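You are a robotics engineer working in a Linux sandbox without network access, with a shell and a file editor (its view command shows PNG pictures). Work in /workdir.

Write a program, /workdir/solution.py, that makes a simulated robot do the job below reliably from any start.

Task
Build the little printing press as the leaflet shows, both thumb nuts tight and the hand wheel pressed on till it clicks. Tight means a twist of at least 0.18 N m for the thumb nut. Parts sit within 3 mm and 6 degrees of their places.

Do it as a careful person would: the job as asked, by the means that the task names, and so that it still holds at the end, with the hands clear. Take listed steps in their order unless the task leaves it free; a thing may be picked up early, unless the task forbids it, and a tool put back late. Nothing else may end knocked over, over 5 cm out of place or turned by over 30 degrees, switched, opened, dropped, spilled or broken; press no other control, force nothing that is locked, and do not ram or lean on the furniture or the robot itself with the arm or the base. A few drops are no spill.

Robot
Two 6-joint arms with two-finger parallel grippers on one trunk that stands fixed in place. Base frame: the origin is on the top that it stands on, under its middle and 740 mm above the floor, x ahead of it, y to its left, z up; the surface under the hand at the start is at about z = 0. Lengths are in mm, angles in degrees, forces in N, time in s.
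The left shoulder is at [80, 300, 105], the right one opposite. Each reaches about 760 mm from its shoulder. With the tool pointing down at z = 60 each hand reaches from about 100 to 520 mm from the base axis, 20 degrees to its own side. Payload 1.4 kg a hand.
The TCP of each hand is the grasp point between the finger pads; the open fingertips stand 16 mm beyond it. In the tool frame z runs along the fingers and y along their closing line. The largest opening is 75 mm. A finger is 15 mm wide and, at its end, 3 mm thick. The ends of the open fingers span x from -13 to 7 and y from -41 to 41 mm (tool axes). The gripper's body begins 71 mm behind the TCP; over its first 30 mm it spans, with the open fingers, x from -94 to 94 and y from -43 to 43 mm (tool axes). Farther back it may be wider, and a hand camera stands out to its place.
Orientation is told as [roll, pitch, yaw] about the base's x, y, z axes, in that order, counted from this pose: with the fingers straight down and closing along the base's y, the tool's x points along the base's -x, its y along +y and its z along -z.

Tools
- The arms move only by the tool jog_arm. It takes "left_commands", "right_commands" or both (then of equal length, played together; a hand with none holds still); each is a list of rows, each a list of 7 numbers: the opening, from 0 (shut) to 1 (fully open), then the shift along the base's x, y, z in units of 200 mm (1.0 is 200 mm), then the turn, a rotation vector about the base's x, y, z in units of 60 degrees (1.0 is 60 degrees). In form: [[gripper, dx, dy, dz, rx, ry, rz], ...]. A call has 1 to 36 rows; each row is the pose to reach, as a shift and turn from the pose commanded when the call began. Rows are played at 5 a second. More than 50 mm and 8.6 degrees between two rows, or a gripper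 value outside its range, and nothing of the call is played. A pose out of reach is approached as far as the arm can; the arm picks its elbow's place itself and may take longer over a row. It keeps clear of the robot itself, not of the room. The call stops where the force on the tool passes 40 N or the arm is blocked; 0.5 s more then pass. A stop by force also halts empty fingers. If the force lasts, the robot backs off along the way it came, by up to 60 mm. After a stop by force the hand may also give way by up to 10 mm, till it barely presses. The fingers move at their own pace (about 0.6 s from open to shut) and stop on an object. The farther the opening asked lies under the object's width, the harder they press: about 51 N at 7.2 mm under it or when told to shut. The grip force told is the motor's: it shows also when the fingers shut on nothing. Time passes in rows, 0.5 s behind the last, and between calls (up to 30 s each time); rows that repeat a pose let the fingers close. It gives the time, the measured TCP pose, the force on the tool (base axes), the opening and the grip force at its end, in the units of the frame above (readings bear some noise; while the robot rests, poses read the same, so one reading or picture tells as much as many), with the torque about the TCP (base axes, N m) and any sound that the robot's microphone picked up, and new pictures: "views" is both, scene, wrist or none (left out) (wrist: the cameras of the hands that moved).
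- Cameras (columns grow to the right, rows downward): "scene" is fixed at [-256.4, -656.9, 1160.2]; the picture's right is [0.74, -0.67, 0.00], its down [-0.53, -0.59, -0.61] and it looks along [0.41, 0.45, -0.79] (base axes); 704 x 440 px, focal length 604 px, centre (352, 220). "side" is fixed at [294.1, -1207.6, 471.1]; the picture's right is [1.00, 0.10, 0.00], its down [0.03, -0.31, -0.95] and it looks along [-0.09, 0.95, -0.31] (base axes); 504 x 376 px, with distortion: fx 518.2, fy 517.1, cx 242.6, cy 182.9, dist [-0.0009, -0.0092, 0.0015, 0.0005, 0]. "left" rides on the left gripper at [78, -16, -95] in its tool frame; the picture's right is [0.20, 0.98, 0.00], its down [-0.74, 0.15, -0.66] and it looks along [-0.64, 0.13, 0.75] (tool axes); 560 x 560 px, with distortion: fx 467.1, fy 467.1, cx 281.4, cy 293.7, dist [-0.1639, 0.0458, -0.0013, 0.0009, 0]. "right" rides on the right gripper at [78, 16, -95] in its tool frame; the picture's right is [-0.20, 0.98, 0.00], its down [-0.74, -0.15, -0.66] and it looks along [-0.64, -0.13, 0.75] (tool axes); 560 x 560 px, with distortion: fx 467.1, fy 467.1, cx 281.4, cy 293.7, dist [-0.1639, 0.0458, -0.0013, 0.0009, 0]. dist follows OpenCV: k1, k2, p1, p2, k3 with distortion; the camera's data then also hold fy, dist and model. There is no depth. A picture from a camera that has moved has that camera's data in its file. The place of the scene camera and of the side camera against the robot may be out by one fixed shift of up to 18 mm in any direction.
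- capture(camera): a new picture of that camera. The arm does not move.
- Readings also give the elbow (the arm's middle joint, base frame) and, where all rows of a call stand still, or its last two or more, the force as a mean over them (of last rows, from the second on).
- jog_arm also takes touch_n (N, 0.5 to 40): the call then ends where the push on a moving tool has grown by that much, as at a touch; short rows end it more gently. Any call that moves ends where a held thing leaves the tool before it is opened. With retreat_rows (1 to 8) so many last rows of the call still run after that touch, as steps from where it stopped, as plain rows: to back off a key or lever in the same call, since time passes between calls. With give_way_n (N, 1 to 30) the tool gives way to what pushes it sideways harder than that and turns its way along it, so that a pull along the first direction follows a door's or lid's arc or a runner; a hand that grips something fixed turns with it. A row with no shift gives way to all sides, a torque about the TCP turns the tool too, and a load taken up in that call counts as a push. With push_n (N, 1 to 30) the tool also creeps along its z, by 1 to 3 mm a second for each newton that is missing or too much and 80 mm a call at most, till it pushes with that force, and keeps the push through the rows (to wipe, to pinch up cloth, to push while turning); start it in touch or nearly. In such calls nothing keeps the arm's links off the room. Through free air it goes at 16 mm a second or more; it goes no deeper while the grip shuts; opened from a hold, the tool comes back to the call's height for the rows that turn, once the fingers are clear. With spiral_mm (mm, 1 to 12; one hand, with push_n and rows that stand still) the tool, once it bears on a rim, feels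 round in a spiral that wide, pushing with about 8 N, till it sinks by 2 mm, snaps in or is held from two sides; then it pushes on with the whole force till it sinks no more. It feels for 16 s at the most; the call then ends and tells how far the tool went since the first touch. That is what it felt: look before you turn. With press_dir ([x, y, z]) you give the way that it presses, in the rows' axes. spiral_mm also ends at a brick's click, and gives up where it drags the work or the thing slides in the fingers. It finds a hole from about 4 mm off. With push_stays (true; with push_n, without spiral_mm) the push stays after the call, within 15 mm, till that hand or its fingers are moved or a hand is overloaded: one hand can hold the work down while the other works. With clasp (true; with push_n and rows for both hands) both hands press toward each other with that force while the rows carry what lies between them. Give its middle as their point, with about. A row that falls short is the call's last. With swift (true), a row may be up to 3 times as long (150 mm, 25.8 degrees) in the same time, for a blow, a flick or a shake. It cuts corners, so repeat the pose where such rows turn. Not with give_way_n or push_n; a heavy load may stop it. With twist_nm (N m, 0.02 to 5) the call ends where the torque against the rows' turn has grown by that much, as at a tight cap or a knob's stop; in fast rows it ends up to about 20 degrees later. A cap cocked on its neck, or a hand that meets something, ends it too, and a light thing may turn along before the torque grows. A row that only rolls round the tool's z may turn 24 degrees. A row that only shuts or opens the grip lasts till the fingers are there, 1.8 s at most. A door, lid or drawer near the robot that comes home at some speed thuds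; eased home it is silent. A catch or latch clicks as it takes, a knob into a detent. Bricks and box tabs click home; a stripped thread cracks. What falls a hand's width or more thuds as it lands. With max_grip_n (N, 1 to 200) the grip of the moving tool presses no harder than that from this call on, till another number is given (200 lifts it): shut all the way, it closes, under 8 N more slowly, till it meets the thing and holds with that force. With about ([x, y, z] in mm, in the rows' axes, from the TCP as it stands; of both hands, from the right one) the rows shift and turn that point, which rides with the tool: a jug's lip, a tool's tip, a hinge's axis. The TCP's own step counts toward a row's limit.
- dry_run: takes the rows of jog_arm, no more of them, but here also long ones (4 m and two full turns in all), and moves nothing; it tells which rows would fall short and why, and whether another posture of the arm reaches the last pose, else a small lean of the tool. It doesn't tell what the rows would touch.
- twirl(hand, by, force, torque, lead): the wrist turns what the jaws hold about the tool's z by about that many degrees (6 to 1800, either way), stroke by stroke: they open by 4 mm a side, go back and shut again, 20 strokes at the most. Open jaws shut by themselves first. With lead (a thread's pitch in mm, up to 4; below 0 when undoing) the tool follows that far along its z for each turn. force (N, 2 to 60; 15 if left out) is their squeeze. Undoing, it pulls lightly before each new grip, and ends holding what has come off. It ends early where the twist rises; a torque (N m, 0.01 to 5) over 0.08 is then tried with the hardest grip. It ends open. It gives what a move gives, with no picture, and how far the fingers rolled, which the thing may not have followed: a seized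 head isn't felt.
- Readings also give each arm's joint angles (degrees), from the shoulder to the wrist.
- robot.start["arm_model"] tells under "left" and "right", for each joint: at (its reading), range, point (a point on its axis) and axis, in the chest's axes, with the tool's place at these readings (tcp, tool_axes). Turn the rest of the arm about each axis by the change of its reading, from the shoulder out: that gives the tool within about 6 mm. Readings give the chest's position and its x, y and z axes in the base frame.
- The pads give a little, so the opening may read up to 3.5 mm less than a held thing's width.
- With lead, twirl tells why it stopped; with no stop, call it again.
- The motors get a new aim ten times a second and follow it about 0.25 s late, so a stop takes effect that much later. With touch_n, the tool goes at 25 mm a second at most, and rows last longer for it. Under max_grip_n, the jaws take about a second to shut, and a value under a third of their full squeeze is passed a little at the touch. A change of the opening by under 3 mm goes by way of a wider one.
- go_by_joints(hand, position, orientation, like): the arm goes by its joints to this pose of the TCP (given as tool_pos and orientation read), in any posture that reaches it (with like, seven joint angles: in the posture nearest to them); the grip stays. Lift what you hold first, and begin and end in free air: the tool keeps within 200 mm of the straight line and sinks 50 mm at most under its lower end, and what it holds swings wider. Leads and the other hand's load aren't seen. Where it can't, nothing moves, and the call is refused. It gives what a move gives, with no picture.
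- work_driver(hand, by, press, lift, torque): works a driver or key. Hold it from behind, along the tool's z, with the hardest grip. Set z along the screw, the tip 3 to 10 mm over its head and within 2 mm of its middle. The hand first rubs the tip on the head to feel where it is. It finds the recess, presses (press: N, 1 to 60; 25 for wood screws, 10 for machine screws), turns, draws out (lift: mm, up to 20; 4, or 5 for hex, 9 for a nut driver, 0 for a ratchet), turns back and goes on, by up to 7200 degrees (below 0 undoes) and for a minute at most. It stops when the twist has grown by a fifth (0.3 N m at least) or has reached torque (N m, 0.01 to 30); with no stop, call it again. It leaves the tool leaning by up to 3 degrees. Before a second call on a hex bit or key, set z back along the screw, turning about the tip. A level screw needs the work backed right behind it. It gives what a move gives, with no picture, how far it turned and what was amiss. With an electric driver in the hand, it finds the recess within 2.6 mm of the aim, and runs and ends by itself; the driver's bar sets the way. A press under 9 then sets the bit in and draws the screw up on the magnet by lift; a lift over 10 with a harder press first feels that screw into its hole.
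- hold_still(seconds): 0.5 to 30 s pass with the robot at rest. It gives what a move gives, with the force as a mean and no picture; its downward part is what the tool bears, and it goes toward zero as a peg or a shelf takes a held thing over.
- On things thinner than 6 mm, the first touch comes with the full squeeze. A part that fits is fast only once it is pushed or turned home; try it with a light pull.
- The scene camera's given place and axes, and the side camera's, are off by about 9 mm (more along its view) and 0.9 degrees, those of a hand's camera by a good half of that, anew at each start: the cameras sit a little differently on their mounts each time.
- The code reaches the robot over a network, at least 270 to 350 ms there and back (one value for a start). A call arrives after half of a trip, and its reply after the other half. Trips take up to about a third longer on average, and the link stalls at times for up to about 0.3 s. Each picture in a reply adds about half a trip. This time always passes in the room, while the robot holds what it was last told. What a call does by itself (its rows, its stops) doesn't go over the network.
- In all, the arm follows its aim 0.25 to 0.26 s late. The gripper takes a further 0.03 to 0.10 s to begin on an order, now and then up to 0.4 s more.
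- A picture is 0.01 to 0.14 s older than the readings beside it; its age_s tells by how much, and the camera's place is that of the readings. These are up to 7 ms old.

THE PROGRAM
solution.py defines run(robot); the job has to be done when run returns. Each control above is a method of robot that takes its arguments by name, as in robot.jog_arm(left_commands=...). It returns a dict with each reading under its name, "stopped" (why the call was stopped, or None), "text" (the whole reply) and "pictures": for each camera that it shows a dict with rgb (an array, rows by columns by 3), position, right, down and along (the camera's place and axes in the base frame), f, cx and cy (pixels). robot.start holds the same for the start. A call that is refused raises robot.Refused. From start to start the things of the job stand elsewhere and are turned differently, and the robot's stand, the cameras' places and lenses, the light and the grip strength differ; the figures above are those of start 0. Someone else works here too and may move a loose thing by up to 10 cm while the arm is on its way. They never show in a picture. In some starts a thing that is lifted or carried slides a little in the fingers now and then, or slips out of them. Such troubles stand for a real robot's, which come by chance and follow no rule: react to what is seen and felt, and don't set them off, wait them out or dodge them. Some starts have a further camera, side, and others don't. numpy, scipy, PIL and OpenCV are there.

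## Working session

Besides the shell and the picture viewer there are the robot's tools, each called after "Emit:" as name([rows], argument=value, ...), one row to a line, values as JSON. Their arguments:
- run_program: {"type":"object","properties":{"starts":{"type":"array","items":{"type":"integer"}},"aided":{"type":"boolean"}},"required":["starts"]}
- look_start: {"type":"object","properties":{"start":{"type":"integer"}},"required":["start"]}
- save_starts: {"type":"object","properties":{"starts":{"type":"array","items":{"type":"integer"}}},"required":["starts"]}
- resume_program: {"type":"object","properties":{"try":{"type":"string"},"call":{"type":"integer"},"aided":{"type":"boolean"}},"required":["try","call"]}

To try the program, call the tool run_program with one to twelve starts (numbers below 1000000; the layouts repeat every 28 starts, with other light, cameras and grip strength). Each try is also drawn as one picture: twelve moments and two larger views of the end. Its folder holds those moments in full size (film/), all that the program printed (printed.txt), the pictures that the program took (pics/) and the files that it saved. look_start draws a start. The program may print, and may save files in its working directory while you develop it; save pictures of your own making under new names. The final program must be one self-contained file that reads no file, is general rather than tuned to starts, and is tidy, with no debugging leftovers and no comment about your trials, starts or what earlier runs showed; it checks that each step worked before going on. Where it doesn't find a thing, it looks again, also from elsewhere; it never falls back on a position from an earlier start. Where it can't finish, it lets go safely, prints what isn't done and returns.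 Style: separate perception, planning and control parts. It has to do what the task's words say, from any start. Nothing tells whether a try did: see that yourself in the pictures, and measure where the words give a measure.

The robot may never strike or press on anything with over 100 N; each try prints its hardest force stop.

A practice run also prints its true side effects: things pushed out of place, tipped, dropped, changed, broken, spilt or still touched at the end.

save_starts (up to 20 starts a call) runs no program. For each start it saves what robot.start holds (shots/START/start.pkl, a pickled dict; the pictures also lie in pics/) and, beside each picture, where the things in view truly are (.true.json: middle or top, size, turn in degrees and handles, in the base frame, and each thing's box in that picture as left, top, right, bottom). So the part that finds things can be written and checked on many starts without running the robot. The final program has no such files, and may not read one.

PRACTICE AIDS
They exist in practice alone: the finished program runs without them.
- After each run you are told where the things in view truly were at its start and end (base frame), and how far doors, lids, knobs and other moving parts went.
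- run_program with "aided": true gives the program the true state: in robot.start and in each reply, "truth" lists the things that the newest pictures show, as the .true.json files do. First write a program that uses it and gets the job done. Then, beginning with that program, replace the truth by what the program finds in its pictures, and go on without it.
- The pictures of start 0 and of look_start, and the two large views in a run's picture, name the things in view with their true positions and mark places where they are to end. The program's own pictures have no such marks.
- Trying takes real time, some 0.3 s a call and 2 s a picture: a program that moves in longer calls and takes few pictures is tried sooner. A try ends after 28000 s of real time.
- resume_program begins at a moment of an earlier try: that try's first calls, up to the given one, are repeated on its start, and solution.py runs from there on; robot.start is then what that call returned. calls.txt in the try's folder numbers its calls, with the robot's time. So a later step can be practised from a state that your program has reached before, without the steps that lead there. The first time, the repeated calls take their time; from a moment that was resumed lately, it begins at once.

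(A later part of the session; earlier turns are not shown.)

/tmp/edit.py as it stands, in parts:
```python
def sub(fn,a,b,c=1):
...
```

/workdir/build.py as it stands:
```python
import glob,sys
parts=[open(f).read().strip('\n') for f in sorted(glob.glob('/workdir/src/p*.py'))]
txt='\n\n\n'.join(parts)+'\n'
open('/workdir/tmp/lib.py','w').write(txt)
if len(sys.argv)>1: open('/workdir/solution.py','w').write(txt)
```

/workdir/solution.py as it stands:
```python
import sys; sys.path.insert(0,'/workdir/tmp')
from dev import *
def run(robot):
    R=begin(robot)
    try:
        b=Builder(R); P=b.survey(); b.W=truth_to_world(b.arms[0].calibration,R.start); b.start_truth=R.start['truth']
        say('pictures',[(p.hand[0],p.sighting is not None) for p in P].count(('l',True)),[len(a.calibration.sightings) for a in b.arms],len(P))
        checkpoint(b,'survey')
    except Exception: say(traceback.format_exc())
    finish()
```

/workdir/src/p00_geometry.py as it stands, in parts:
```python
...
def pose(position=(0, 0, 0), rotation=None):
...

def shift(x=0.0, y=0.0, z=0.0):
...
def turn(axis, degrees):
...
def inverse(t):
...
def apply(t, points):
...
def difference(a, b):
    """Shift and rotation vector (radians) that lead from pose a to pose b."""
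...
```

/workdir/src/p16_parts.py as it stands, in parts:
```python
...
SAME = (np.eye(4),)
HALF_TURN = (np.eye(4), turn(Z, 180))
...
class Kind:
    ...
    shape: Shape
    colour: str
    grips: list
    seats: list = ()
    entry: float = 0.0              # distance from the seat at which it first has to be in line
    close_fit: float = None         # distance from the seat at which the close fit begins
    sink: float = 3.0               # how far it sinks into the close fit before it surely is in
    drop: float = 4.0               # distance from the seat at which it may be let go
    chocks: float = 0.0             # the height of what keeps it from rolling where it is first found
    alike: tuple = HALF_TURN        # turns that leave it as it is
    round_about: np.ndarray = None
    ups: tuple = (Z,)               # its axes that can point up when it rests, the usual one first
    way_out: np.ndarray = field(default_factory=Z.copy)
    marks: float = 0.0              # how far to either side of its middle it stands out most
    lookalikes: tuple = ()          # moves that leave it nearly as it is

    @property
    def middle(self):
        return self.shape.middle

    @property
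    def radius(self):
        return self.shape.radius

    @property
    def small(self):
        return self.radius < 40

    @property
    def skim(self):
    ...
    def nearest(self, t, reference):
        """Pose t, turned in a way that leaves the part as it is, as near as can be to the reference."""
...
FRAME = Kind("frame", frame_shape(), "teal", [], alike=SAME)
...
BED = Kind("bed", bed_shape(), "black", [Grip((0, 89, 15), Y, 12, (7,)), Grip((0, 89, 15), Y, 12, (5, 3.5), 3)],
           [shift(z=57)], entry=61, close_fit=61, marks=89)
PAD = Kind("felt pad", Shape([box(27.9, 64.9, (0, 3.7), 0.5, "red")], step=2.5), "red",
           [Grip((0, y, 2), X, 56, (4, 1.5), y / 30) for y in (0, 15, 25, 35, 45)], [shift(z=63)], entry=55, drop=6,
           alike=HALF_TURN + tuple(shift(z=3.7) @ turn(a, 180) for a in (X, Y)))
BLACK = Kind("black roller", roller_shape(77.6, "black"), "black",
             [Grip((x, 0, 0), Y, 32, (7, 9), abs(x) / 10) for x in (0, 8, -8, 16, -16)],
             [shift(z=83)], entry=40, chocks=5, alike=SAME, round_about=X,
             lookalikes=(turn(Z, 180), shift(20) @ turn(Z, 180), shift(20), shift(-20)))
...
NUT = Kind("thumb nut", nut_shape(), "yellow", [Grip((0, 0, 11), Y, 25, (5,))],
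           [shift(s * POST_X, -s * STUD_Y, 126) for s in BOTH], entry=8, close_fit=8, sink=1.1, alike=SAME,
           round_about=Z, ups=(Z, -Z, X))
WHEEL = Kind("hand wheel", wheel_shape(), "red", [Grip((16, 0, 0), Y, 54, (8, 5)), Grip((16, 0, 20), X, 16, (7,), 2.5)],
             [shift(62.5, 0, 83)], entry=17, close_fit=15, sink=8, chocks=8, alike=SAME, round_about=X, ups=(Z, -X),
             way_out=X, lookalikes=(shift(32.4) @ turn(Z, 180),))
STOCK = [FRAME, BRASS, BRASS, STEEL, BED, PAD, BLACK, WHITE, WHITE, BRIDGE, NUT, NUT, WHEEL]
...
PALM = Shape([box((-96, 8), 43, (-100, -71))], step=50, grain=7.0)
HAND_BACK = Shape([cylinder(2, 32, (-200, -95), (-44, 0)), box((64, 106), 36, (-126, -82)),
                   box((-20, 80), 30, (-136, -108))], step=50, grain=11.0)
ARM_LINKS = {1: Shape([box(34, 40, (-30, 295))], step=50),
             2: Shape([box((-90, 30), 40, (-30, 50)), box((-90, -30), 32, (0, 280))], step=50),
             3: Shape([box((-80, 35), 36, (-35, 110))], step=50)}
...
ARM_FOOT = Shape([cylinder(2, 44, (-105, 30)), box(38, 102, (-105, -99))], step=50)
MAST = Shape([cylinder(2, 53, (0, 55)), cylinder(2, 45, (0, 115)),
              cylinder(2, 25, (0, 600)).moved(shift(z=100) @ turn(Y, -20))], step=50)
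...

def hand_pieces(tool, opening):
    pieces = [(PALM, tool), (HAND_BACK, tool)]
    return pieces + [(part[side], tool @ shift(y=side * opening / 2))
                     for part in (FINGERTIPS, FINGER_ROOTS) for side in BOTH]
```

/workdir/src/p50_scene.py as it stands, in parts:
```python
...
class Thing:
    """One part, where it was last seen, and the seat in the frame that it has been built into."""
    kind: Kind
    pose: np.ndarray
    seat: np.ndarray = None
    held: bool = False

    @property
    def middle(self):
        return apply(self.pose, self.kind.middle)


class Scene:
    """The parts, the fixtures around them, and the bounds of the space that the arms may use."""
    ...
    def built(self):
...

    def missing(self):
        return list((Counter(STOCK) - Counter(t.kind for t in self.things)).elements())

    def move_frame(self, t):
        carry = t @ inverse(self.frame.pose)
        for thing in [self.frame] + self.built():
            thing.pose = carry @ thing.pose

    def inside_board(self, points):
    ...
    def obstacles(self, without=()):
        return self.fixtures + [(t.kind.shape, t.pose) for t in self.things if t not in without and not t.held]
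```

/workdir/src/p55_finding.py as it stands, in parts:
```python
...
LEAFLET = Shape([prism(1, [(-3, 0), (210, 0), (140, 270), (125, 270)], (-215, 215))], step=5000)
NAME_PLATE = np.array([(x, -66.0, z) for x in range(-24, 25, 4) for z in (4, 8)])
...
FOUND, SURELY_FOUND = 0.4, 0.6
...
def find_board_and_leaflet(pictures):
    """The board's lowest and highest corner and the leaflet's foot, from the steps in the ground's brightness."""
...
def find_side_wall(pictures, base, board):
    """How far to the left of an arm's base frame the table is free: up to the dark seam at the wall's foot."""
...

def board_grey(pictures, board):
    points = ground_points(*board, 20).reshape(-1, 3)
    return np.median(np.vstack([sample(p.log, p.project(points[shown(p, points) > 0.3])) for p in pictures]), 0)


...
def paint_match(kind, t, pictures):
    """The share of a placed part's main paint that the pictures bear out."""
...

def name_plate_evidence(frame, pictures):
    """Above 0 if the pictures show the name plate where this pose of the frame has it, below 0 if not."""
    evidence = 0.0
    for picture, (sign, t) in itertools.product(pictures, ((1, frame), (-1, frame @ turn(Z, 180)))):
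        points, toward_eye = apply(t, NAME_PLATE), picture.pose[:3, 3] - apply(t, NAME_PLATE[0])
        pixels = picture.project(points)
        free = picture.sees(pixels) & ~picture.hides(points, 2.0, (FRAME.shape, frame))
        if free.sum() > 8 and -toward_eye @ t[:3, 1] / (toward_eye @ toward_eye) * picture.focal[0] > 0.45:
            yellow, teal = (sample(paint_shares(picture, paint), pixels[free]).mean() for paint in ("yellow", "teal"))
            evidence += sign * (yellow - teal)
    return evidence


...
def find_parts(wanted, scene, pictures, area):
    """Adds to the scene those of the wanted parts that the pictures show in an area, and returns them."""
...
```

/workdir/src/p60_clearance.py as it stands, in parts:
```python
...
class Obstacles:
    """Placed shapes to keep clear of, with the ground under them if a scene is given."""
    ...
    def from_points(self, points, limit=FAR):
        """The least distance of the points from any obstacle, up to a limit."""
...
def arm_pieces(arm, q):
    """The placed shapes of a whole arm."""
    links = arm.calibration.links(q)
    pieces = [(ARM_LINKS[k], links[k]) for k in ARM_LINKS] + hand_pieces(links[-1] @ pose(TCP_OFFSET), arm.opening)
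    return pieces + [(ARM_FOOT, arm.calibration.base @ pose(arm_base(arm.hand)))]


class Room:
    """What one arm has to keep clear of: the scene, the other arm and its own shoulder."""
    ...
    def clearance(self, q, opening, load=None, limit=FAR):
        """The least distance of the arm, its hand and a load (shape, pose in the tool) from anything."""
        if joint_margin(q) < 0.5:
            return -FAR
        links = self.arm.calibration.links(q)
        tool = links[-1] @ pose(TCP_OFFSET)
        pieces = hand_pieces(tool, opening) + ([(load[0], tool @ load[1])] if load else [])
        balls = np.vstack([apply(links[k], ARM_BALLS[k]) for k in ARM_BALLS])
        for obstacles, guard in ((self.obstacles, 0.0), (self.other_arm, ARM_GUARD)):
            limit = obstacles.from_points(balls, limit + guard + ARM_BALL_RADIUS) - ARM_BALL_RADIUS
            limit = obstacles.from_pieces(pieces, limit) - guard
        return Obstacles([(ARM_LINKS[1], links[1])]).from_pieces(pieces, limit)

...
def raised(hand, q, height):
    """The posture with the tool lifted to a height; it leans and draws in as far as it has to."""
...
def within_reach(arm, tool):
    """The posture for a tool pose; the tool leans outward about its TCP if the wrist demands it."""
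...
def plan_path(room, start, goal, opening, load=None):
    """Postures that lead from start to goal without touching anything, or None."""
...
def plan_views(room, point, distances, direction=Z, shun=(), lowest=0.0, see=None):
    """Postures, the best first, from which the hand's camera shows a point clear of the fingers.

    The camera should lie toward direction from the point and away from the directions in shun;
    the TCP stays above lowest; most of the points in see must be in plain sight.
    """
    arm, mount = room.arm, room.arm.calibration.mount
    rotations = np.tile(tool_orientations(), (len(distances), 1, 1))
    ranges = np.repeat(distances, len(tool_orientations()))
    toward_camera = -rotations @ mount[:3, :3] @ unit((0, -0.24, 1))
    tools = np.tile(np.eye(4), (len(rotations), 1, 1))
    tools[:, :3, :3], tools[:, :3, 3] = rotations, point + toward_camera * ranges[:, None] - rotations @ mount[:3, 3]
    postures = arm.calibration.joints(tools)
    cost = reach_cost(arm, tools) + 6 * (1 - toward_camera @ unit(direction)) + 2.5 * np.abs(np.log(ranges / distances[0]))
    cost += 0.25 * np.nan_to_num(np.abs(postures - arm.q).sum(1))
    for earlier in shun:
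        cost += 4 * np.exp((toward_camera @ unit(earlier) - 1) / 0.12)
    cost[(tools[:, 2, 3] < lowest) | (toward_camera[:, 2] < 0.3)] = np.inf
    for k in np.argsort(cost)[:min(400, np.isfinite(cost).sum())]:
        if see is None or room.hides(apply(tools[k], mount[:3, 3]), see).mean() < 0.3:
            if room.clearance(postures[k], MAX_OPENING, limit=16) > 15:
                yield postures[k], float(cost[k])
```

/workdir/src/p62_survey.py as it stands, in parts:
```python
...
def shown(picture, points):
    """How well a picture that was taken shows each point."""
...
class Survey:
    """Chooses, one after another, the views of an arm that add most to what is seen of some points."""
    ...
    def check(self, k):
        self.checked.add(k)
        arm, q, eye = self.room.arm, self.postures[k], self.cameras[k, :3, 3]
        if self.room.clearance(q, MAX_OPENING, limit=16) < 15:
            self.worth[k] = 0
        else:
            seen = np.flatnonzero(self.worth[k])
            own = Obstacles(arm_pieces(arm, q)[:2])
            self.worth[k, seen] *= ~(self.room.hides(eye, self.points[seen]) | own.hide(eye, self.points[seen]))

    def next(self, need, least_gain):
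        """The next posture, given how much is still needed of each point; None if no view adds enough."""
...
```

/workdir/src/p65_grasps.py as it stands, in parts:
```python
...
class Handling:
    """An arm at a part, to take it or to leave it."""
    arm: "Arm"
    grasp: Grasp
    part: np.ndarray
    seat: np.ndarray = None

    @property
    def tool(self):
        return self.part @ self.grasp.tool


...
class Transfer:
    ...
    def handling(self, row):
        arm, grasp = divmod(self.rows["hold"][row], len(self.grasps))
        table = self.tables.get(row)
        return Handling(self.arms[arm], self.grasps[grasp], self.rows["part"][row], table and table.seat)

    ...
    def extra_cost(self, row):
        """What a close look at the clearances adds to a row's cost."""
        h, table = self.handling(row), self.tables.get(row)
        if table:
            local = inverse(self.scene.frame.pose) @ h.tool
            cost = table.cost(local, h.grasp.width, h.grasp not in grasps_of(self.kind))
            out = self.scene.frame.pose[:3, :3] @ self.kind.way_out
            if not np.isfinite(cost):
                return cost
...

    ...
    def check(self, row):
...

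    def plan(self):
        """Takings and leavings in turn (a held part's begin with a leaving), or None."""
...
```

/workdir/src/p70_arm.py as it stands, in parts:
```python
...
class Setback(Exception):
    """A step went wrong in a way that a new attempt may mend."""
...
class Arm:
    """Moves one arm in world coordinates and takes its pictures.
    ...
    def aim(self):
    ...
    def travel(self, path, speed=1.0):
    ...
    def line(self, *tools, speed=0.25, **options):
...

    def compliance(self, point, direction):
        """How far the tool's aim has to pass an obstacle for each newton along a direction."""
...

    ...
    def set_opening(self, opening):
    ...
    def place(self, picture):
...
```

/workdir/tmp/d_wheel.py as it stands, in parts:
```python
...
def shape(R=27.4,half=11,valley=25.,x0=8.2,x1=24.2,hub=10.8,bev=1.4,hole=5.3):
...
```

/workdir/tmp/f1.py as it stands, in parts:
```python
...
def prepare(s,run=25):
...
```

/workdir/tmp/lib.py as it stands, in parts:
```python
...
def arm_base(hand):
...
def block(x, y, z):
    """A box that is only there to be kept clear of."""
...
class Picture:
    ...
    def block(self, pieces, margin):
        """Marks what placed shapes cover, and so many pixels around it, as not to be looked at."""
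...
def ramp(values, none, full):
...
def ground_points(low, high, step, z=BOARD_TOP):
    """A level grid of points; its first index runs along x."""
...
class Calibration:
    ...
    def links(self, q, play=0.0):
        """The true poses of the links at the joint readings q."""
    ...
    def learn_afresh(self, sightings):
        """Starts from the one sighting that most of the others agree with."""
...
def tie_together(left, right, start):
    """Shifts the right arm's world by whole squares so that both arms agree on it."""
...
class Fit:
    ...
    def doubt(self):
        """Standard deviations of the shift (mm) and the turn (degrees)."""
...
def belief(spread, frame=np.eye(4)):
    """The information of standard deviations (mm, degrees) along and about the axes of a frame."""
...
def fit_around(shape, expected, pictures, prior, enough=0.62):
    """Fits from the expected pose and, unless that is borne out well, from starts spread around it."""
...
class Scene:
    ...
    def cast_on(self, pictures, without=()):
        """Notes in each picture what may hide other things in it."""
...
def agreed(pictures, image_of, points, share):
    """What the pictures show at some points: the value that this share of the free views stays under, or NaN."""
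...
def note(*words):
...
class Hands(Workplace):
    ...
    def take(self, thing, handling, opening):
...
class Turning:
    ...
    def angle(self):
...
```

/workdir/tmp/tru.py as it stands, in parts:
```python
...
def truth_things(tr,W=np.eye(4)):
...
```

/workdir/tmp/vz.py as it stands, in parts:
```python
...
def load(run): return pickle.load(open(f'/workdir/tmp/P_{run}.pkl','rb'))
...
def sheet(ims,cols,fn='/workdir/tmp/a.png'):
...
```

```bash
cd /workdir; cat tmp/mock.py; cat runs/023_start1/dev.txt | cut -c1-200 | tail -40; tail -50 runs/024_start1/dev.txt | cut -c1-160
```

```text
"""Offline smoke test of solution.py: a kinematic robot with blank pictures. usage: mock.py run ckname"""
import sys,os,glob; sys.path.insert(0,'/workdir/tmp'); sys.path.insert(0,'/workdir')
from dev import *
import dev
class Mock:
    class Refused(Exception): pass
    def __init__(s,run,ck):
        d=glob.glob('/workdir/runs/%03d_*'%run)[0]; s.n=int(d.split('start')[-1])
        b,n,_=undump(d+'/ck_%s.pkl'%ck); s.p={a.hand:forward(a.hand,a.q) for a in b.arms}; s.o={a.hand:a.opening for a in b.arms}
        s.st=pickle.load(open(f'/workdir/shots/{s.n%28}/start.pkl','rb')); s.truth=pickle.load(open('/workdir/tmp/T.pkl','rb'))[s.n%28]; s.start=dict(s.st,truth=s.truth)
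    def reply(s):
        r=dict(stopped=None,text='',truth=s.truth)
        for h,t in s.p.items():
            r.update({h+'_tool_pos':t[:3,3].tolist(),h+'_orientation':Rotation.from_matrix(t[:3,:3]@TOOL_DOWN).as_euler('xyz',degrees=True).tolist(),h+'_opening':s.o[h],h+'_contact_force':[0,0,0],h+'_moment':[0,0,0],h+'_grasp_force':0})
        return r
    def jog_arm(s,**k):
        for h in SIDES:
            if h+'_commands' in k:
                rows=np.array(k[h+'_commands']); assert len(rows)<=36
                P=[s.p[h]]+[displaced(s.p[h],r[1:]*ROW_UNITS) for r in rows]
                assert all(gap(a,b)[0]<=50 and gap(a,b)[1]<=8.6 for a,b in zip(P,P[1:])),[gap(a,b) for a,b in zip(P,P[1:])]
                s.p[h]=P[-1]; s.o[h]=rows[-1,0]*75
        return s.reply()
    def capture(s,camera): return dict(pictures={camera:s.st['pictures'][camera]})
    def __getattr__(s,n): return lambda **k:s.reply()
if __name__=='__main__':
    m=Mock(int(sys.argv[1]),sys.argv[2]); d=f'/tmp/mock_start{m.n}'; os.makedirs(d,exist_ok=True); os.chdir(d); open('dev.txt','w')
    def fake_fit(shape,guess,pictures,prior,*a,**k): return Fit(guess,.8,100,prior)
    lib.fit_shape=fake_fit; Calibration.sight=lambda *a:None
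    so=Arm.set_opening
    def set_opening(s,o):
        so(s,o)
        if o==0: s.opening=m.o[s.hand]=sys._getframe(1).f_locals['grasp'].width if 'grasp' in sys._getframe(1).f_locals else 25
    Arm.set_opening=set_opening
    jog=m.jog_arm
    def jog2(**k):
        o=dict(m.o); jog(**k)
        for h in SIDES:
            if m.o[h]==0: m.o[h]=o[h]
        return m.reply()
    m.jog_arm=jog2
    Turning.check_grip=lambda s:None
    import solution; solution.run(m); print(open('dev.txt').read()[-int(sys.argv[3]) if len(sys.argv)>3 else -1500:])
[418 3/16s] hand wheel True [-3.   1.7  0.2  0.2]
[418 3/16s]   plan ['r tcp[ 351. -282.   41.] lean7 w54 q[  2.   0. 122.  54.   6.  93.] g[14.  0.  8.]', 'r tcp[166. 126.  97.] lean7 w54 q[ 84.  39.  55.  81. -10. -93.] g[14.  0.  8.]']
[422 4/27s]   pregrasp 0.52 264 [-0.12 -0.06  0.08 -0.65 -0.03 -0.44]
[427 4/36s]   closed 52.8 54 [ 0.36 -0.62 -0.01 -0.11 -0.05  0.05]
[429 5/43s]   in hand 0.5 228 [ 0.52  0.16 -0.09 -0.26  0.23 -0.49] 52.8
[429 5/43s]   plan ['r tcp[166. 127.  97.] lean8 w54 q[ 84.  40.  55.  81. -10. -92.] g[14. -0.  8.]']
[433 9/86s]   in hand 0.5 224 [-0.03  0.01 -1.33  0.01 -0.35  0.02] 52.3
[433 10/86s]   frame 0.0 0 [0. 0. 0. 0. 0. 0.]
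[437 10/94s]   in hand 0.49 108 [ 0.17  0.04 -0.02 -0.06 -0.5  -0.25] 52.3
[437 10/94s]   frame 0.69 47 [ 0.27  0.26 -0.21  0.04 -0.08  0.08]
[438 10/96s] ([([98.0, -0.3, 82.0], -85.0, 91)], [([211.0, 137.0, 73.0], 179.0, 0)]) ([([11.0, 0.2, 83.0], 89.0, 90)], [([211.0, 137.0, 73.0], 179.0, 0)])
[443 11/109s]   tap [-0. -0.  0.] [0.   0.33 0.64] -2.22
[449 11/124s]   tap [ 0.   -0.15 -0.3 ] [ 0.    0.13 -0.87] -2.11
[455 12/137s]   tap [-0.  -0.3  0. ] [0.   0.01 1.76] -3.83
[455 12/137s] in (17.17016718501344, array([0.  , 0.01, 1.76]))
[456 12/142s] 10 (13.941414089643843, array([0.  , 0.16, 2.12])) [-1.  -1.2 -0.8] {}
[457 12/144s] ([([85.0, 0.5, 84.0], -83.0, 91)], [([211.0, 137.0, 73.0], 179.0, 0)]) ([([9.0, 0.2, 83.0], 90.0, 89)], [([211.0, 137.0, 73.0], 179.0, 0)])
[458 12/150s] 5 (10.42458983076311, array([0.  , 0.71, 2.38])) [-1.  -2.8 -1.8] {}
[459 12/153s] ([([81.0, 0.4, 85.0], -86.0, 91)], [([211.0, 137.0, 73.0], 179.0, 0)]) ([([9.0, 0.2, 83.0], 90.0, 89)], [([211.0, 137.0, 73.0], 179.0, 0)])
[460 12/160s] 0 (5.650095479108259, array([0.  , 0.34, 2.25])) [-0.3 -3.1 -3. ] {}
[461 12/162s] ([([77.0, 0.3, 85.0], -87.0, 91)], [([211.0, 137.0, 73.0], 179.0, 0)]) ([([9.0, 0.2, 83.0], 90.0, 89)], [([211.0, 137.0, 73.0], 179.0, 0)])
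[462 12/168s] F 2 [-0.6  0.  -0.  -0.2  2.  -0. ] (2.0829390754834662, array([0.  , 0.36, 2.1 ])) [-1.6  5.   1.1] [-0.01, 0.04, 0.01] {}
[463 12/170s]     ([([74.0, 0.3, 84.0], -86.0, 91)], [([211.0, 137.0, 73.0], 179.0, 0)]) ([([9.0, 0.2, 83.0], 90.0, 89)], [([211.0, 137.0, 73.0], 179.0, 0)])
[464 12/176s] F 4 [-1.3  0.  -0.  -0.5  4.  -0. ] (0.4559549799916027, array([0.  , 1.04, 0.48])) [-2.4  4.8  0.8] [-0.03, 0.16, 0.02] {'heard': 'snap'}
[465 12/178s]     ([([73.0, 0.3, 82.0], -86.0, 91)], [([211.0, 137.0, 73.0], 179.0, 0)]) ([([8.0, 0.1, 83.0], 88.0, 91)], [([211.0, 137.0, 73.0], 179.0, 0)])
[465 12/178s] taken
[466 12/187s] pull (8.312534155841774, array([ 0.  , -0.62,  0.81])) [ 4.3  4.1 -0.4]
[467 12/189s]     ([([76.0, 0.3, 83.0], -92.0, 90)], [([211.0, 137.0, 73.0], 179.0, 0)]) ([([12.0, 0.2, 83.0], 89.0, 90)], [([211.0, 137.0, 73.0], 179.0, 0)])
[472 13/204s]     ([([76.0, 0.3, 83.0], -90.0, 90)], [([211.0, 137.0, 73.0], 179.0, 0)]) ([([11.0, 0.2, 83.0], 89.0, 90)], [([211.0, 137.0, 73.0], 179.0, 0)])
[437 8/55s]   in hand 0.79 99 [ 0.03 -0.01 -0.06 -0.06  0.08  0.06] 24.0
[437 8/55s]   frame 0.71 169 [ 0.04  0.37 -0.47 -0.01 -0.04 -0.18]
[443 8/66s]   tap [-3. -0. -0.] 4.57 [-1.6  -0.44  0.  ]
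[449 8/79s]   tap [3. 0. 0.] 6.56 [2.94 0.58 0.  ]
[454 8/94s]   tap [-0. -0.  0.] 4.56 [ 0.12 -1.44  0.  ]
[455 8/107s]   turn 39.47 True [ 1.1 -0.7 -0.1]
[458 9/114s] strokes left 140 7.534661818033352 [-37.   2.  95.  82.  -5. -68.]
[462 10/123s] ([([-46.4, 20.2, 140.0], 111.0, 0)], [([211.0, 137.0, 73.0], 179.0, 0)])
[462 10/123s] 0.833480146079953 77
[467 10/146s]   turn 179.28 True [ 0.6  0.7 -1.3]
[469 10/167s]   turn 318.19 True [ 1.   1.9 -2.9]
[471 10/191s]   turn 457.07 True [ 0.4  1.8 -1.9]
[473 10/213s]   turn 596.22 True [ 0.4  1.2 -2. ]
[475 10/236s]   turn 735.21 True [ 0.4  1.5 -1.6]
[477 10/262s]   turn 873.91 True [ 1.   2.2 -3.1]
[479 10/285s]   turn 1012.62 True [ 0.5  1.4 -2.8]
[481 10/307s]   turn 1151.24 True [ 0.7  1.8 -2. ]
[483 10/328s]   turn 1290.23 True [ 0.8  1.6 -2.4]
[485 11/350s]   turn 1428.79 True [ 0.7  1.9 -1.9]
[487 11/374s]   turn 1567.57 True [ 0.8  1.9 -2.3]
[489 11/402s]   turn 1706.34 True [ 0.8  2.5 -2.7]
[491 11/429s]   turn 1845.17 True [ 0.7  1.4 -2.4]
[493 11/465s]   turn 1983.86 True [ 0.8  1.3 -1.6]
[495 11/504s]   turn 2122.94 True [ 0.8  1.8 -2.4]
[497 11/530s]   turn 2178.51 False [-1.4  1.6 -2. ]
[498 11/543s]   turn 2188.16 False [-1.2  1.8 -2.1]
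[498 11/543s] tight True []
[499 12/546s] ([([-46.4, 20.2, 134.0], 126.0, 0)], [([211.0, 137.0, 73.0], 179.0, 0)])
[502 12/559s] 1 0.8 (np.float64(0.03), np.float64(0.7)) [([-46.4, 20.2, 134.0], 126.0, 0)] []
[504 12/566s] 2 1.1 (np.float64(0.17), np.float64(1.3)) [([-46.4, 20.2, 134.0], 126.0, 0)] []
[506 12/574s] 3 1.5 (np.float64(0.2), np.float64(2.0)) [([-46.4, 20.2, 134.0], 126.0, 0)] []
[508 13/581s] 4 2.4 (np.float64(0.24), np.float64(2.0)) [([-46.4, 20.2, 134.0], 125.0, 0)] []
[510 13/590s] 5 3.4 (np.float64(0.24), np.float64(2.0)) [([-46.4, 20.2, 134.0], 124.0, 0)] []
[512 13/597s] 6 4.1 (np.float64(0.31), np.float64(2.3)) [([-46.4, 21.2, 134.0], 123.0, 0)] []
[514 14/606s] 8 5.9 (np.float64(0.32), np.float64(2.4)) [([-46.4, 21.2, 134.0], 122.0, 0)] []
[516 14/612s] 10 7.6 (np.float64(0.34), np.float64(2.7)) [([-46.4, 21.2, 134.0], 120.0, 0)] []
[518 14/618s] 13 10.4 (np.float64(0.34), np.float64(2.7)) [([-46.4, 21.2, 134.0], 118.0, 0)] []
[520 15/625s] 16 13.4 (np.float64(0.34), np.float64(2.7)) [([-46.4, 21.2, 134.0], 116.0, 0)] []
[522 15/632s] 20 18.5 (np.float64(0.22), np.float64(1.7)) [([-46.4, 21.2, 134.0], 115.0, 0)] []
[524 15/640s] 24 21.7 (np.float64(0.33), np.float64(2.4)) [([-46.4, 21.2, 134.0], 114.0, 0)] []
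[526 16/648s] 28 24.9 (np.float64(0.37), np.float64(3.1)) [([-46.4, 21.2, 134.0], 112.0, 0)] []
[528 16/655s] 32 28.5 (np.float64(0.48), np.float64(3.4)) [([-46.4, 21.2, 134.0], 109.0, 0)] []
[530 16/662s] 36 32.4 (np.float64(0.49), np.float64(3.4)) [([-46.4, 21.2, 134.0], 106.0, 0)] []
[532 16/669s] 40 36.0 (np.float64(0.63), np.float64(3.7)) [([-46.4, 21.2, 134.0], 103.0, 0)] []
[534 17/676s] 45 40.4 (np.float64(0.64), np.float64(4.2)) [([-46.4, 21.2, 134.0], 99.0, 0)] []
[536 17/683s] 50 45.0 (np.float64(0.66), np.float64(4.7)) [([-46.4, 21.2, 134.0], 94.0, 0)] []
[538 17/691s] 55 49.6 (np.float64(0.76), np.float64(5.0)) [([-46.4, 21.2, 134.0], 90.0, 0)] []
[540 18/699s] 60 54.1 (np.float64(0.8), np.float64(5.4)) [([-46.7, 20.4, 134.0], 86.0, 0)] []
[542 18/709s] 70 63.3 (np.float64(0.95), np.float64(6.1)) [([-46.7, 20.4, 134.0], 78.0, 0)] []
[544 18/718s] 80 74.5 (np.float64(0.7), np.float64(5.0)) [([-46.8, 21.4, 134.0], 76.0, 0)] []
```

```bash
cd /workdir; cat tmp/sv.py tmp/f1.py tmp/vz.py; df -h /workdir | tail -1; du -sh runs; cat runs/019_start1/printed.txt | tail -20 | cut -c1-400
```

```text
from dev import *
from vz import *
TT=pickle.load(open('/workdir/tmp/T.pkl','rb'))
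def survey_of(start,run=25):
    b,n,k=undump(folder(run,start)+'/ck_survey.pkl')
    return b,[getpic(run,i,start) for i in range(k)],TT[start%28]
from sv import *
from multiprocessing import Pool
V='-v' in sys.argv
lib.note=(lambda *a:print('   ',*[round(x,2) if isinstance(x,float) else x.round() if isinstance(x,np.ndarray) else x for x in a])) if V else (lambda *a:None)
def prepare(s,run=25):
    b,P,tr=survey_of(s,run)
    for p in P: p.robot=p.occluders
    sc=Scene(); sc.board,foot=find_board_and_leaflet(P); sc.fixtures=[(LEAFLET,pose(foot))]; sc.cast_on(P)
    for h in SIDES:
        mine=[p for p in P if p.hand==h]; g=board_grey(mine,sc.board)
        for p in mine: p.grey=g
    return b,P,tr,sc,foot
def one(s):
    t0=time.time(); b,P,tr,sc,foot=prepare(s); B=b.W@board_pose(tr); out=f'{s} board{sc.board.mean(0)-B[:2,3]} foot{foot[:2]-B[:2,3]} {time.time()-t0:.0f}s\n'
    scores={}; ch=lib.choose
    def choose(c,w,l): scores.update({id(t):x for x,t in c}); return ch(c,w,l)
    lib.choose=choose
    found=find_parts(STOCK,sc,P,np.array([np.maximum(WORK_AREA[0],sc.board[0]-(999,130)),np.minimum(WORK_AREA[1],sc.board[1]+45)])); lib.choose=ch; T=truth_things(tr,b.W)
    out+=' plate %.1f'%name_plate_evidence(sc.frame.pose,P)
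    for t in found:
        ts=[x for x in T if x.kind is t.kind]; x=min(ts,key=lambda x:np.linalg.norm(x.middle-t.middle))
        out+=' %s:%.2f/%.0f/%.0f'%(t.kind.name[:5],scores[id(t)],np.linalg.norm(x.middle-t.middle),gap(t.kind.nearest(t.pose,x.pose),x.pose)[1])
    return out+' N=%d %.0fs'%(len(found),time.time()-t0)
if __name__=='__main__':
    S=[int(a) for a in sys.argv[1:] if a[0]!='-']
    with Pool(1 if V else 2) as p:
        for o in p.imap(one,S): print(o,flush=True)
import sys,pickle,time; sys.path.insert(0,'/workdir/tmp')
from lib import *
np.set_printoptions(precision=2,suppress=True,linewidth=200)
def load(run): return pickle.load(open(f'/workdir/tmp/P_{run}.pkl','rb'))
def bright(im,g=0.6): return (255*(im/255.)**g).astype(np.uint8)
def view(p,centre,half_mm=None,size=500,items=(),half=None,flip=True,g=0.6,px=None):
    u,v=p.project(np.array(centre,float)) if px is None else px
    if half is None: half=half_mm*467/np.linalg.norm(np.array(centre)-p.pose[:3,3])
    s=size/2/half*(-1 if flip else 1)
    M=np.array([[s,0,size/2-s*u],[0,s,size/2-s*v]])
    im=cv2.warpAffine(bright(p.rgb,g),M,(size,size),flags=cv2.INTER_CUBIC)
    for shape,t in items:
        o=outline(shape,t,p)
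        for (a,b),c in zip(o.pixels@M[:,:2].T+M[:,2],o.contour):
            cv2.circle(im,(int(a*16),int(b*16)),14,(255,0,255) if c else (0,255,0),-1,cv2.LINE_AA,4)
    return im
def sheet(ims,cols,fn='/workdir/tmp/a.png'):
    ims=list(ims)
    while len(ims)%cols: ims.append(np.zeros_like(ims[0]))
    cv2.imwrite(fn,np.vstack([np.hstack(ims[i:i+cols]) for i in range(0,len(ims),cols)])[:,:,::-1])
def label(im,t): cv2.putText(im,str(t),(4,16),cv2.FONT_HERSHEY_SIMPLEX,.5,(255,255,0),1,cv2.LINE_AA); return im
/dev/vda        252G  3.1G   79G   4% /
1.1G	runs
```

```bash
cd /workdir; export OMP_NUM_THREADS=1; python3 build.py; cat > tmp/w1.py <<'E'
from f1 import *
ims=[]
for s in (56,58,61,64):
    b,P,tr,sc,foot=prepare(s); sc.things=truth_things(tr,b.W); sc.cast_on(P)
    pts=ground_points(*sc.board,2.5)
    rgb=np.dstack([agreed(P,lambda p:(p.log-p.grey)[...,k].astype(np.float32),pts,.5) for k in range(3)])
    im=np.nan_to_num(np.clip(np.exp(rgb)*90,0,255)).astype(np.uint8)
    rb=np.nan_to_num(rgb[...,0]-rgb[...,2]); w=np.clip(rb/.5*255,0,255).astype(np.uint8)
    ims+=[im[::-1,::-1],np.dstack([w]*3)[::-1,::-1]]
    m=(rb>.12); print(s,np.median(rgb[m],0),m.sum())
sheet(ims,4)
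E
cd tmp && python3 w1.py
```

```text
56 [-0.06 -0.24 -0.46] 558
58 [ 0.05 -0.04 -0.23] 824
61 [ 0.05 -0.06 -0.23] 683
64 [ 0.04 -0.1  -0.27] 672
```

View /workdir/tmp/a.png

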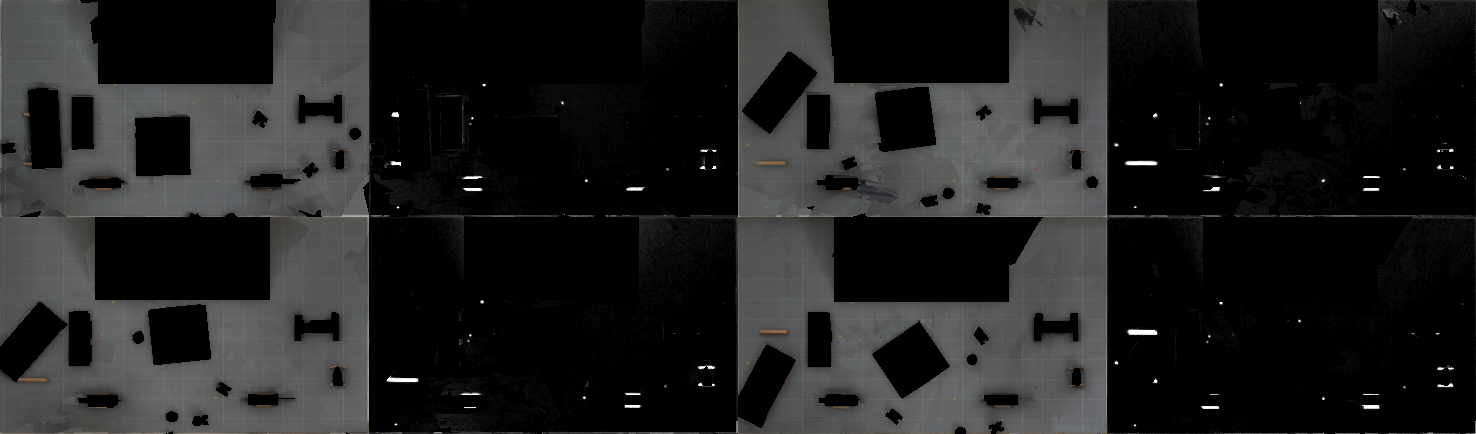

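```bash
cd /workdir; cat > tmp/e1.py <<'E'
from edit import sub
sub('src/p55_finding.py','''def board_grey(''','''def find_strips(pictures, board):
    """Points of the bare wooden strips on the board; specks of paint are too short to count."""
    step = 2.5
    points = ground_points(board[0] + 10, board[1] - 10, step)
    warm = agreed(pictures, lambda p: (p.log - p.grey) @ (1, 0, -1), points, 0.5) > 0.3
    _, labels, stats, _ = cv2.connectedComponentsWithStats(np.uint8(warm))
    return points[warm & (stats[labels, 2:4].max(-1) * step > 18), :2]


def board_grey(''')
sub('src/p50_scene.py','''    """One part, where it was last seen, and the seat in the frame that it has been built into."""''',
'''    """One part, where it was last seen, whether it is thought to lie there, and the seat that it was put in."""''')
sub('src/p50_scene.py','''    seat: np.ndarray = None
    held: bool = False
''','''    lying: bool = True
    seat: np.ndarray = None
''')
sub('src/p50_scene.py','if t not in without and not t.held]','if t.lying and t not in without]')
sub('src/p50_scene.py','''    def missing(self):''','''    def loose(self):
        return [t for t in self.things if t.seat is None and t.kind is not FRAME]

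    def missing(self):''')
sub('src/p16_parts.py','''    chocks: float = 0.0 ''','''    guided: bool = True             # whether the frame leads it all the way to its seat
    leeway: tuple = (2.0, 2.0, 2.0)     # how far from its seat it may be found
    chocks: float = 0.0 ''')
sub('src/p16_parts.py','entry=61, close_fit=61, marks=89)','entry=61, close_fit=61, guided=False, leeway=(2, 1.5, 2), marks=89)')
sub('src/p16_parts.py','''entry=55, drop=6,
           alike=''','''entry=55, drop=6,
           guided=False, leeway=(1.8, 1.8, 2), alike=''')
sub('src/p16_parts.py','entry=40, chocks=5, alike=SAME, round_about=X,','entry=40, guided=False, leeway=(2, 4.5, 2), chocks=5, alike=SAME, round_about=X,')
sub('src/p16_parts.py','''sink=1.1, alike=SAME,
           round_about=Z,''','''sink=1.1,
           leeway=(2, 2, 7.3), alike=SAME, round_about=Z,''')
sub('src/p16_parts.py','''sink=8, chocks=8, alike=SAME, round_about=X, ups=(Z, -X),
             way_out=X,''','''sink=8, leeway=(3, 2, 2), chocks=8, alike=SAME,
             round_about=X, ups=(Z, -X), way_out=X,''')
sub('src/p60_clearance.py','''    pieces = [(ARM_LINKS[k], links[k]) for k in ARM_LINKS] + hand_pieces(links[-1] @ pose(TCP_OFFSET), arm.opening)
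    return pieces + [(ARM_FOOT, arm.calibration.base @ pose(arm_base(arm.hand)))]''',
'''    pieces = [(ARM_LINKS[k], links[k]) for k in ARM_LINKS]
    pieces += hand_pieces(links[-1] @ pose(TCP_OFFSET), arm.opening, arm.carried)
    return pieces + [(ARM_FOOT, arm.calibration.base @ pose(arm_base(arm.hand)))]''')
sub('src/p60_clearance.py','''        tool = links[-1] @ pose(TCP_OFFSET)
        pieces = hand_pieces(tool, opening) + ([(load[0], tool @ load[1])] if load else [])
''','''        pieces = hand_pieces(links[-1] @ pose(TCP_OFFSET), opening, load)
''')
sub('src/p16_parts.py','''def hand_pieces(tool, opening):
    pieces = [(PALM, tool), (HAND_BACK, tool)]
''','''def hand_pieces(tool, opening, load=None):
    """The placed shapes of a hand and of its load, which is a shape and its pose in the tool frame."""
    pieces = [(PALM, tool), (HAND_BACK, tool)] + ([(load[0], tool @ load[1])] if load else [])
''')
sub('src/p60_clearance.py','its hand and a load (shape, pose in the tool) from','its hand and a load from')
sub('src/p60_clearance.py','room.clearance(postures[k], MAX_OPENING, limit=16)','room.clearance(postures[k], MAX_OPENING, arm.carried, 16)')
sub('src/p62_survey.py','self.room.clearance(q, MAX_OPENING, limit=16)','self.room.clearance(q, MAX_OPENING, arm.carried, 16)')
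sub('src/p65_grasps.py','''    part: np.ndarray
    seat: np.ndarray = None
''','''    part: np.ndarray
    table: SeatTable = None
''')
sub('src/p65_grasps.py','''        table = self.tables.get(row)
        return Handling(self.arms[arm], self.grasps[grasp], self.rows["part"][row], table and table.seat)''',
'''        return Handling(self.arms[arm], self.grasps[grasp], self.rows["part"][row], self.tables.get(row))''')
sub('src/p65_grasps.py','''        h, table = self.handling(row), self.tables.get(row)
''','''        h = self.handling(row)
        table = h.table
''')
sub('src/p65_grasps.py','''    """An arm at a part, to take it or to leave it."""''','''    """An arm at a part, to take it or to leave it; at a seat, with that seat's table."""''')
sub('src/p65_grasps.py','''    def plan(self):''','''    def can_take(self):
        rows = np.flatnonzero(np.equal(self.rows["station"], self.SOURCE))
        return any(self.check(row) for row in sorted(rows, key=lambda row: self.rows["take"][row]))

    def plan(self):''')
sub('src/p70_arm.py','''    @property
    def carried(self):''','''    @property
    def holding(self):
        return self.load is not None and self.opening > 2

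    @property
    def carried(self):''')
sub('src/p70_arm.py','''    def compliance(self''','''    def draw(self, way, distance):
        """Moves on from where the tool is, as far as the arm reaches; False if something holds it back."""
        self.line(self.tool)
        start, count = self.aim, int(distance / 13) + 1
        postures = [within_reach(self, pose(way * distance * k / count) @ start) for k in range(1, count + 1)]
        tools = [self.calibration.tool(q) for q in postures if not np.isnan(q).any()]
        for stage in (tools[:2], tools[2:]):
            if stage:
                self.line(*stage)
                if (stage[-1] - self.tool)[:3, 3] @ way > 0.6 * (stage[-1] - start)[:3, 3] @ way + 3:
                    return False
        return True

    def compliance(self''')
E
cd tmp; python3 e1.py; cd ..
cat > src/p80_eyes.py <<'E'
# =============================================================================
# CONTROL: going about and looking
# =============================================================================

TALLEST_PART = 150.0
WORK_AREA = np.array([[20.0, -440.0], [590.0, 690.0]])
LOW_SPACE = (block((-200, 900), 1200, (0, TALLEST_PART)), np.eye(4))
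UNSEEN = [(block((500, 900), 1200, (0, 900)), np.eye(4)), (block(900, (560, 900), (0, 900)), np.eye(4))]
WELL_SEEN = 0.42


class Workplace:
    """The two arms in their scene: planned moves, pictures, and what these tell of the parts."""

    def __init__(self, robot):
        self.robot, self.scene, self.area = robot, Scene(), WORK_AREA
        self.arms = left, right = [Arm(robot, hand) for hand in SIDES]
        left.other, right.other = right, left

    def go(self, arm, goal, alone=True):
        """Moves an arm to a posture along a clear path, once the other arm is out of the way."""
        if alone:
            self.park(arm.other)
        path = plan_path(Room(arm, self.scene), arm.rest, goal, arm.opening, arm.carried)
        if path is None:
            raise Setback(f"the {arm.hand} arm has no clear way")
        arm.travel(path, 0.6 if arm.load else 1.0)

    def park(self, arm):
        if not arm.parked:
            self.go(arm, arm.parking, alone=False)

    def open_hand(self, arm):
        if arm.grip < 1 and not arm.load and Room(arm, self.scene).clearance(arm.q, MAX_OPENING) > 5:
            arm.set_opening(MAX_OPENING)

    def look(self, arm):
        picture = arm.look()
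        self.scene.cast_on([picture])
        return picture

    def cover(self, arm, points, pictures, take, need=2.0, detail=36):
        """Adds pictures until each point is shown well enough, as far as the arm can show it."""
        need = need - sum((shown(p, points) for p in pictures), np.zeros(len(points)))
        survey = Survey(Room(arm, self.scene, other_q=arm.other.parking), points)
        while (q := survey.next(np.maximum(need, 0), len(points) / detail)) is not None:
            with suppress(Setback):
                self.go(arm, q)
                self.open_hand(arm)
                pictures.append(take(arm))
                need -= shown(pictures[-1], points)

    def calibrate(self):
        """Calibrates both arms and returns pictures of all that they reach, taken from above any part."""
        self.scene.fixtures, self.scene.bounds = [(MAST, np.eye(4))], [LOW_SPACE] + UNSEEN
        for arm in self.arms:
            arm.line(shift(z=TALLEST_PART - 8 - arm.aim[2, 3]) @ arm.aim, speed=0.5)
            arm.travel([arm.rest, raised(arm.hand, arm.rest, TALLEST_PART + 55), arm.parking])
        points, pictures = ground_points(*self.area, 20).reshape(-1, 3), {arm: [] for arm in self.arms}
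        for arm, taken in pictures.items():
            for need in (2, 4, 6):
                if len(arm.calibration.sightings) < 6:
                    self.cover(arm, points[SIDES[arm.hand] * (points[:, 1] - 100) > -80], taken, Arm.capture, need)
                    arm.calibration.learn_afresh([p.sighting for p in taken if p.sighting is not None])
            if len(arm.calibration.sightings) < 3:
                raise Setback(f"the {arm.hand} camera does not show the grid of the work board")
        tie_together(*[arm.calibration for arm in self.arms], self.robot.start)
        for arm, taken in pictures.items():
            for picture in taken:
                arm.place(picture)
        return pictures

    def map_out(self, taken):
        """Finds the board, the leaflet and the walls in each arm's pictures; returns all the pictures."""
        scene, base, pictures = self.scene, self.arms[0].calibration.base, sum(taken.values(), [])
        scene.board, foot = find_board_and_leaflet(pictures)
        scene.fixtures = [(MAST, base), (LEAFLET, pose(foot))]
        scene.cast_on(pictures)
        for arm in self.arms:
            arm.lens.grey[:] = board_grey(taken[arm], scene.board)
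        wall = find_side_wall(pictures, base, scene.board)
        scene.bounds = [LOW_SPACE, (block((-10, 400), 1200, (0, 900)), shift(scene.board[1, 0])),
                        (block(900, (-15, 400), (0, 900)), base @ shift(y=wall))]
        self.area = np.array([[WORK_AREA[0, 0], scene.board[0, 1] - 130], [WORK_AREA[1, 0], wall - 20]])
        return pictures

    def take_stock(self):
        """Finds all that the work needs, then frees the space down to the table for the arms."""
        scene, pictures = self.scene, self.map_out(self.calibrate())
        find_parts(STOCK, scene, pictures, self.area)
        if scene.missing():
            self.search(scene.missing(), self.area, pictures, need=3, detail=150)
        if FRAME in scene.missing():
            raise Setback("the frame is not to be seen")
        scene.cast_on(pictures)
        scene.rests = [(t.kind, t.pose) for t in scene.loose() if t.kind.chocks or not t.kind.small]
        scene.wood = find_strips(pictures, scene.board)
        right = min([scene.board[0, 1] - 95] + [t.middle[1] - 120 for t in scene.things])
        scene.bounds = scene.bounds[1:] + [(block((130, 900), (-600, 0), (0, 130)), shift(y=right))]
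        scene.things += [Thing(kind, scene.frame.pose, lying=False) for kind in scene.missing()]
        self.orient_frame(pictures)

    def search(self, kinds, area, pictures, need=2.0, detail=36):
        """Looks over an area, adding to the pictures, and returns those of the parts that lie in it."""
        area = np.clip(area, *self.area)
        points = ground_points(*area, 20).reshape(-1, 3)
        points = points[[Obstacles(self.scene.fixtures).from_points(p[None], 1) > 0 for p in points]]
        for arm in self.arms_near(points.mean(0)):
            self.cover(arm, points, pictures, self.look, need, detail)
        return find_parts(kinds, self.scene, pictures, area) if pictures else []

    def seek(self, kind, near):
        """The pose of a part that has gone astray, looked for ever farther from a point."""
        pictures = []
        for radius, need, detail in ((130, 2, 12), (130, 4, 36), (300, 2.5, 36), (1500, 3, 150)):
            for thing in self.search([kind], near[:2] + [[-radius], [radius]], pictures, need, detail):
                there = kind is FRAME or self.look_over(thing)
                self.scene.things.remove(thing)
                if there:
                    return thing.pose
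        raise Setback(f"the {kind.name} is not to be found")

    def arms_near(self, point):
        return sorted(self.arms, key=lambda a: (a.holding, np.linalg.norm(point - arm_base(a.hand)) + 130 * a.parked))

    def view(self, point, distance, earlier=(), direction=Z, see=None, arm=None):
        """A picture of a point, from another side than the earlier pictures, or None."""
        shun = [p.pose[:3, 3] - point for p in earlier]
        for arm in [arm, arm.other] if arm else self.arms_near(point):
            room = Room(arm, self.scene, other_q=arm.other.parking)
            views = plan_views(room, point, distance * np.array([1, 0.85, 0.7, 1.25, 1.6]), direction, shun, see=see)
            for q, _ in itertools.islice(views, 4):
                with suppress(Setback):
                    self.go(arm, q)
                    self.open_hand(arm)
                    return self.look(arm)
        return None

    def examine(self, thing, fitter, arm=None):
        """Fits a thing to two close pictures, or to more while it stays in doubt."""
        kind, pictures, fit = thing.kind, [], Fit(thing.pose)
        top = thing.middle + (apply(thing.pose, kind.shape.corners)[:, 2].max() + 3 - thing.middle[2]) * Z
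        while len(pictures) < 2 or (len(pictures) < 4 and 0.25 < fit.score < 0.55 - 0.13 * (len(pictures) - 2)):
            picture = self.view(thing.middle, 120 + 1.3 * kind.radius, pictures, see=top[None], arm=arm)
            if picture is None:
                break
            pictures.append(picture)
            if len(pictures) > 1:
                self.scene.cast_on(pictures, [thing])
                fit = fitter(thing, self.scene, pictures)
                note("examine", kind.name, fit.score, fit.support, difference(thing.pose, fit.pose) / RADIANS)
        return fit

    def look_over(self, thing, arm=None):
        """Brings the pose of a lying thing up to date; False if it is not there."""
        fit = self.examine(thing, settle_pose, arm)
        if fit.score > WELL_SEEN:
            self.scene.place(thing, fit.pose)
        return fit.score > WELL_SEEN

    def locate(self, thing, arm=None):
        """Finds out where a thing lies now."""
        if thing.lying and self.look_over(thing, arm):
            return
        astray = [thing] + self.scene.built() * (thing.kind is FRAME)
        for part in astray:
            part.lying = False
        self.scene.place(thing, self.seek(thing.kind, thing.middle))
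        for part in astray:
            part.lying = True

    def orient_frame(self, pictures):
        """Tells the frame's front from its back by the name plate."""
        frame, views = self.scene.frame, []
        self.locate(frame)
        for side in [turn(Z, 180 * k) for k in range(6)]:
            evidence = name_plate_evidence(frame.pose, pictures + views)
            note("name plate", evidence)
            if abs(evidence) > 1.5:
                break
            plate, outward = apply(frame.pose @ side, NAME_PLATE), -(frame.pose @ side)[:3, 1]
            views += filter(None, [self.view(plate.mean(0), 190, views, outward + Z, plate + 2 * outward)])
        if evidence < 0:
            frame.pose = frame.pose @ turn(Z, 180)
E
cat > tmp/e2.py <<'E'
from edit import sub
sub('src/p50_scene.py','''    def move_frame(self, t):
        carry = t @ inverse(self.frame.pose)
        for thing in [self.frame] + self.built():
            thing.pose = carry @ thing.pose
''','''    def place(self, thing, t):
        """Notes a thing's new pose. The frame keeps its front and takes along what is built into it."""
        if thing.kind is FRAME:
            carry = min((t @ s for s in HALF_TURN), key=lambda option: gap(option, thing.pose)[1]) @ inverse(thing.pose)
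            for part in [thing] + self.built():
                part.pose = carry @ part.pose
        else:
            thing.pose = thing.kind.nearest(t, thing.pose)

    def misfit(self, thing):
        """How far a built-in thing lies from its seat along the frame's axes, and by what angle."""
        local = thing.kind.nearest(inverse(self.frame.pose) @ thing.pose, thing.seat)
        return apply(local, thing.kind.middle) - apply(thing.seat, thing.kind.middle), gap(local, thing.seat)[1]
''')
sub('src/p55_finding.py','''def name_plate_evidence(''','''def frame_fit(scene, pictures):
    return fit_around(FRAME.shape, scene.frame.pose, pictures, belief((1, 1, 0.5, 0.15, 0.15, 0.5)), 0.45)


def seated_pose(thing, scene, pictures):
    """The best fit of a thing in its seat or on the way there. The pictures are placed by the frame first."""
    kind, frame = thing.kind, scene.frame.pose
    for picture in pictures:
        picture.pose = frame @ inverse(frame_fit(scene, [picture]).pose) @ picture.pose
    best, prior = Fit(thing.pose), belief((3, 3, 3, 3, 3, 3))
    for height in np.arange(0, kind.entry + 3, 5):
        if best.score < SURELY_FOUND or height < kind.leeway[2]:
            fit = fit_around(kind.shape, frame @ pose(height * kind.way_out) @ thing.seat, pictures, prior, 0.5 * (height == 0))
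            fit.score *= ramp(paint_match(kind, fit.pose, pictures), 0.1, 0.3)
            best = fit if fit.score > best.score + 0.02 else best
    return best


def name_plate_evidence(''')
E
cd tmp; python3 e2.py
```

```text
(no output)
```

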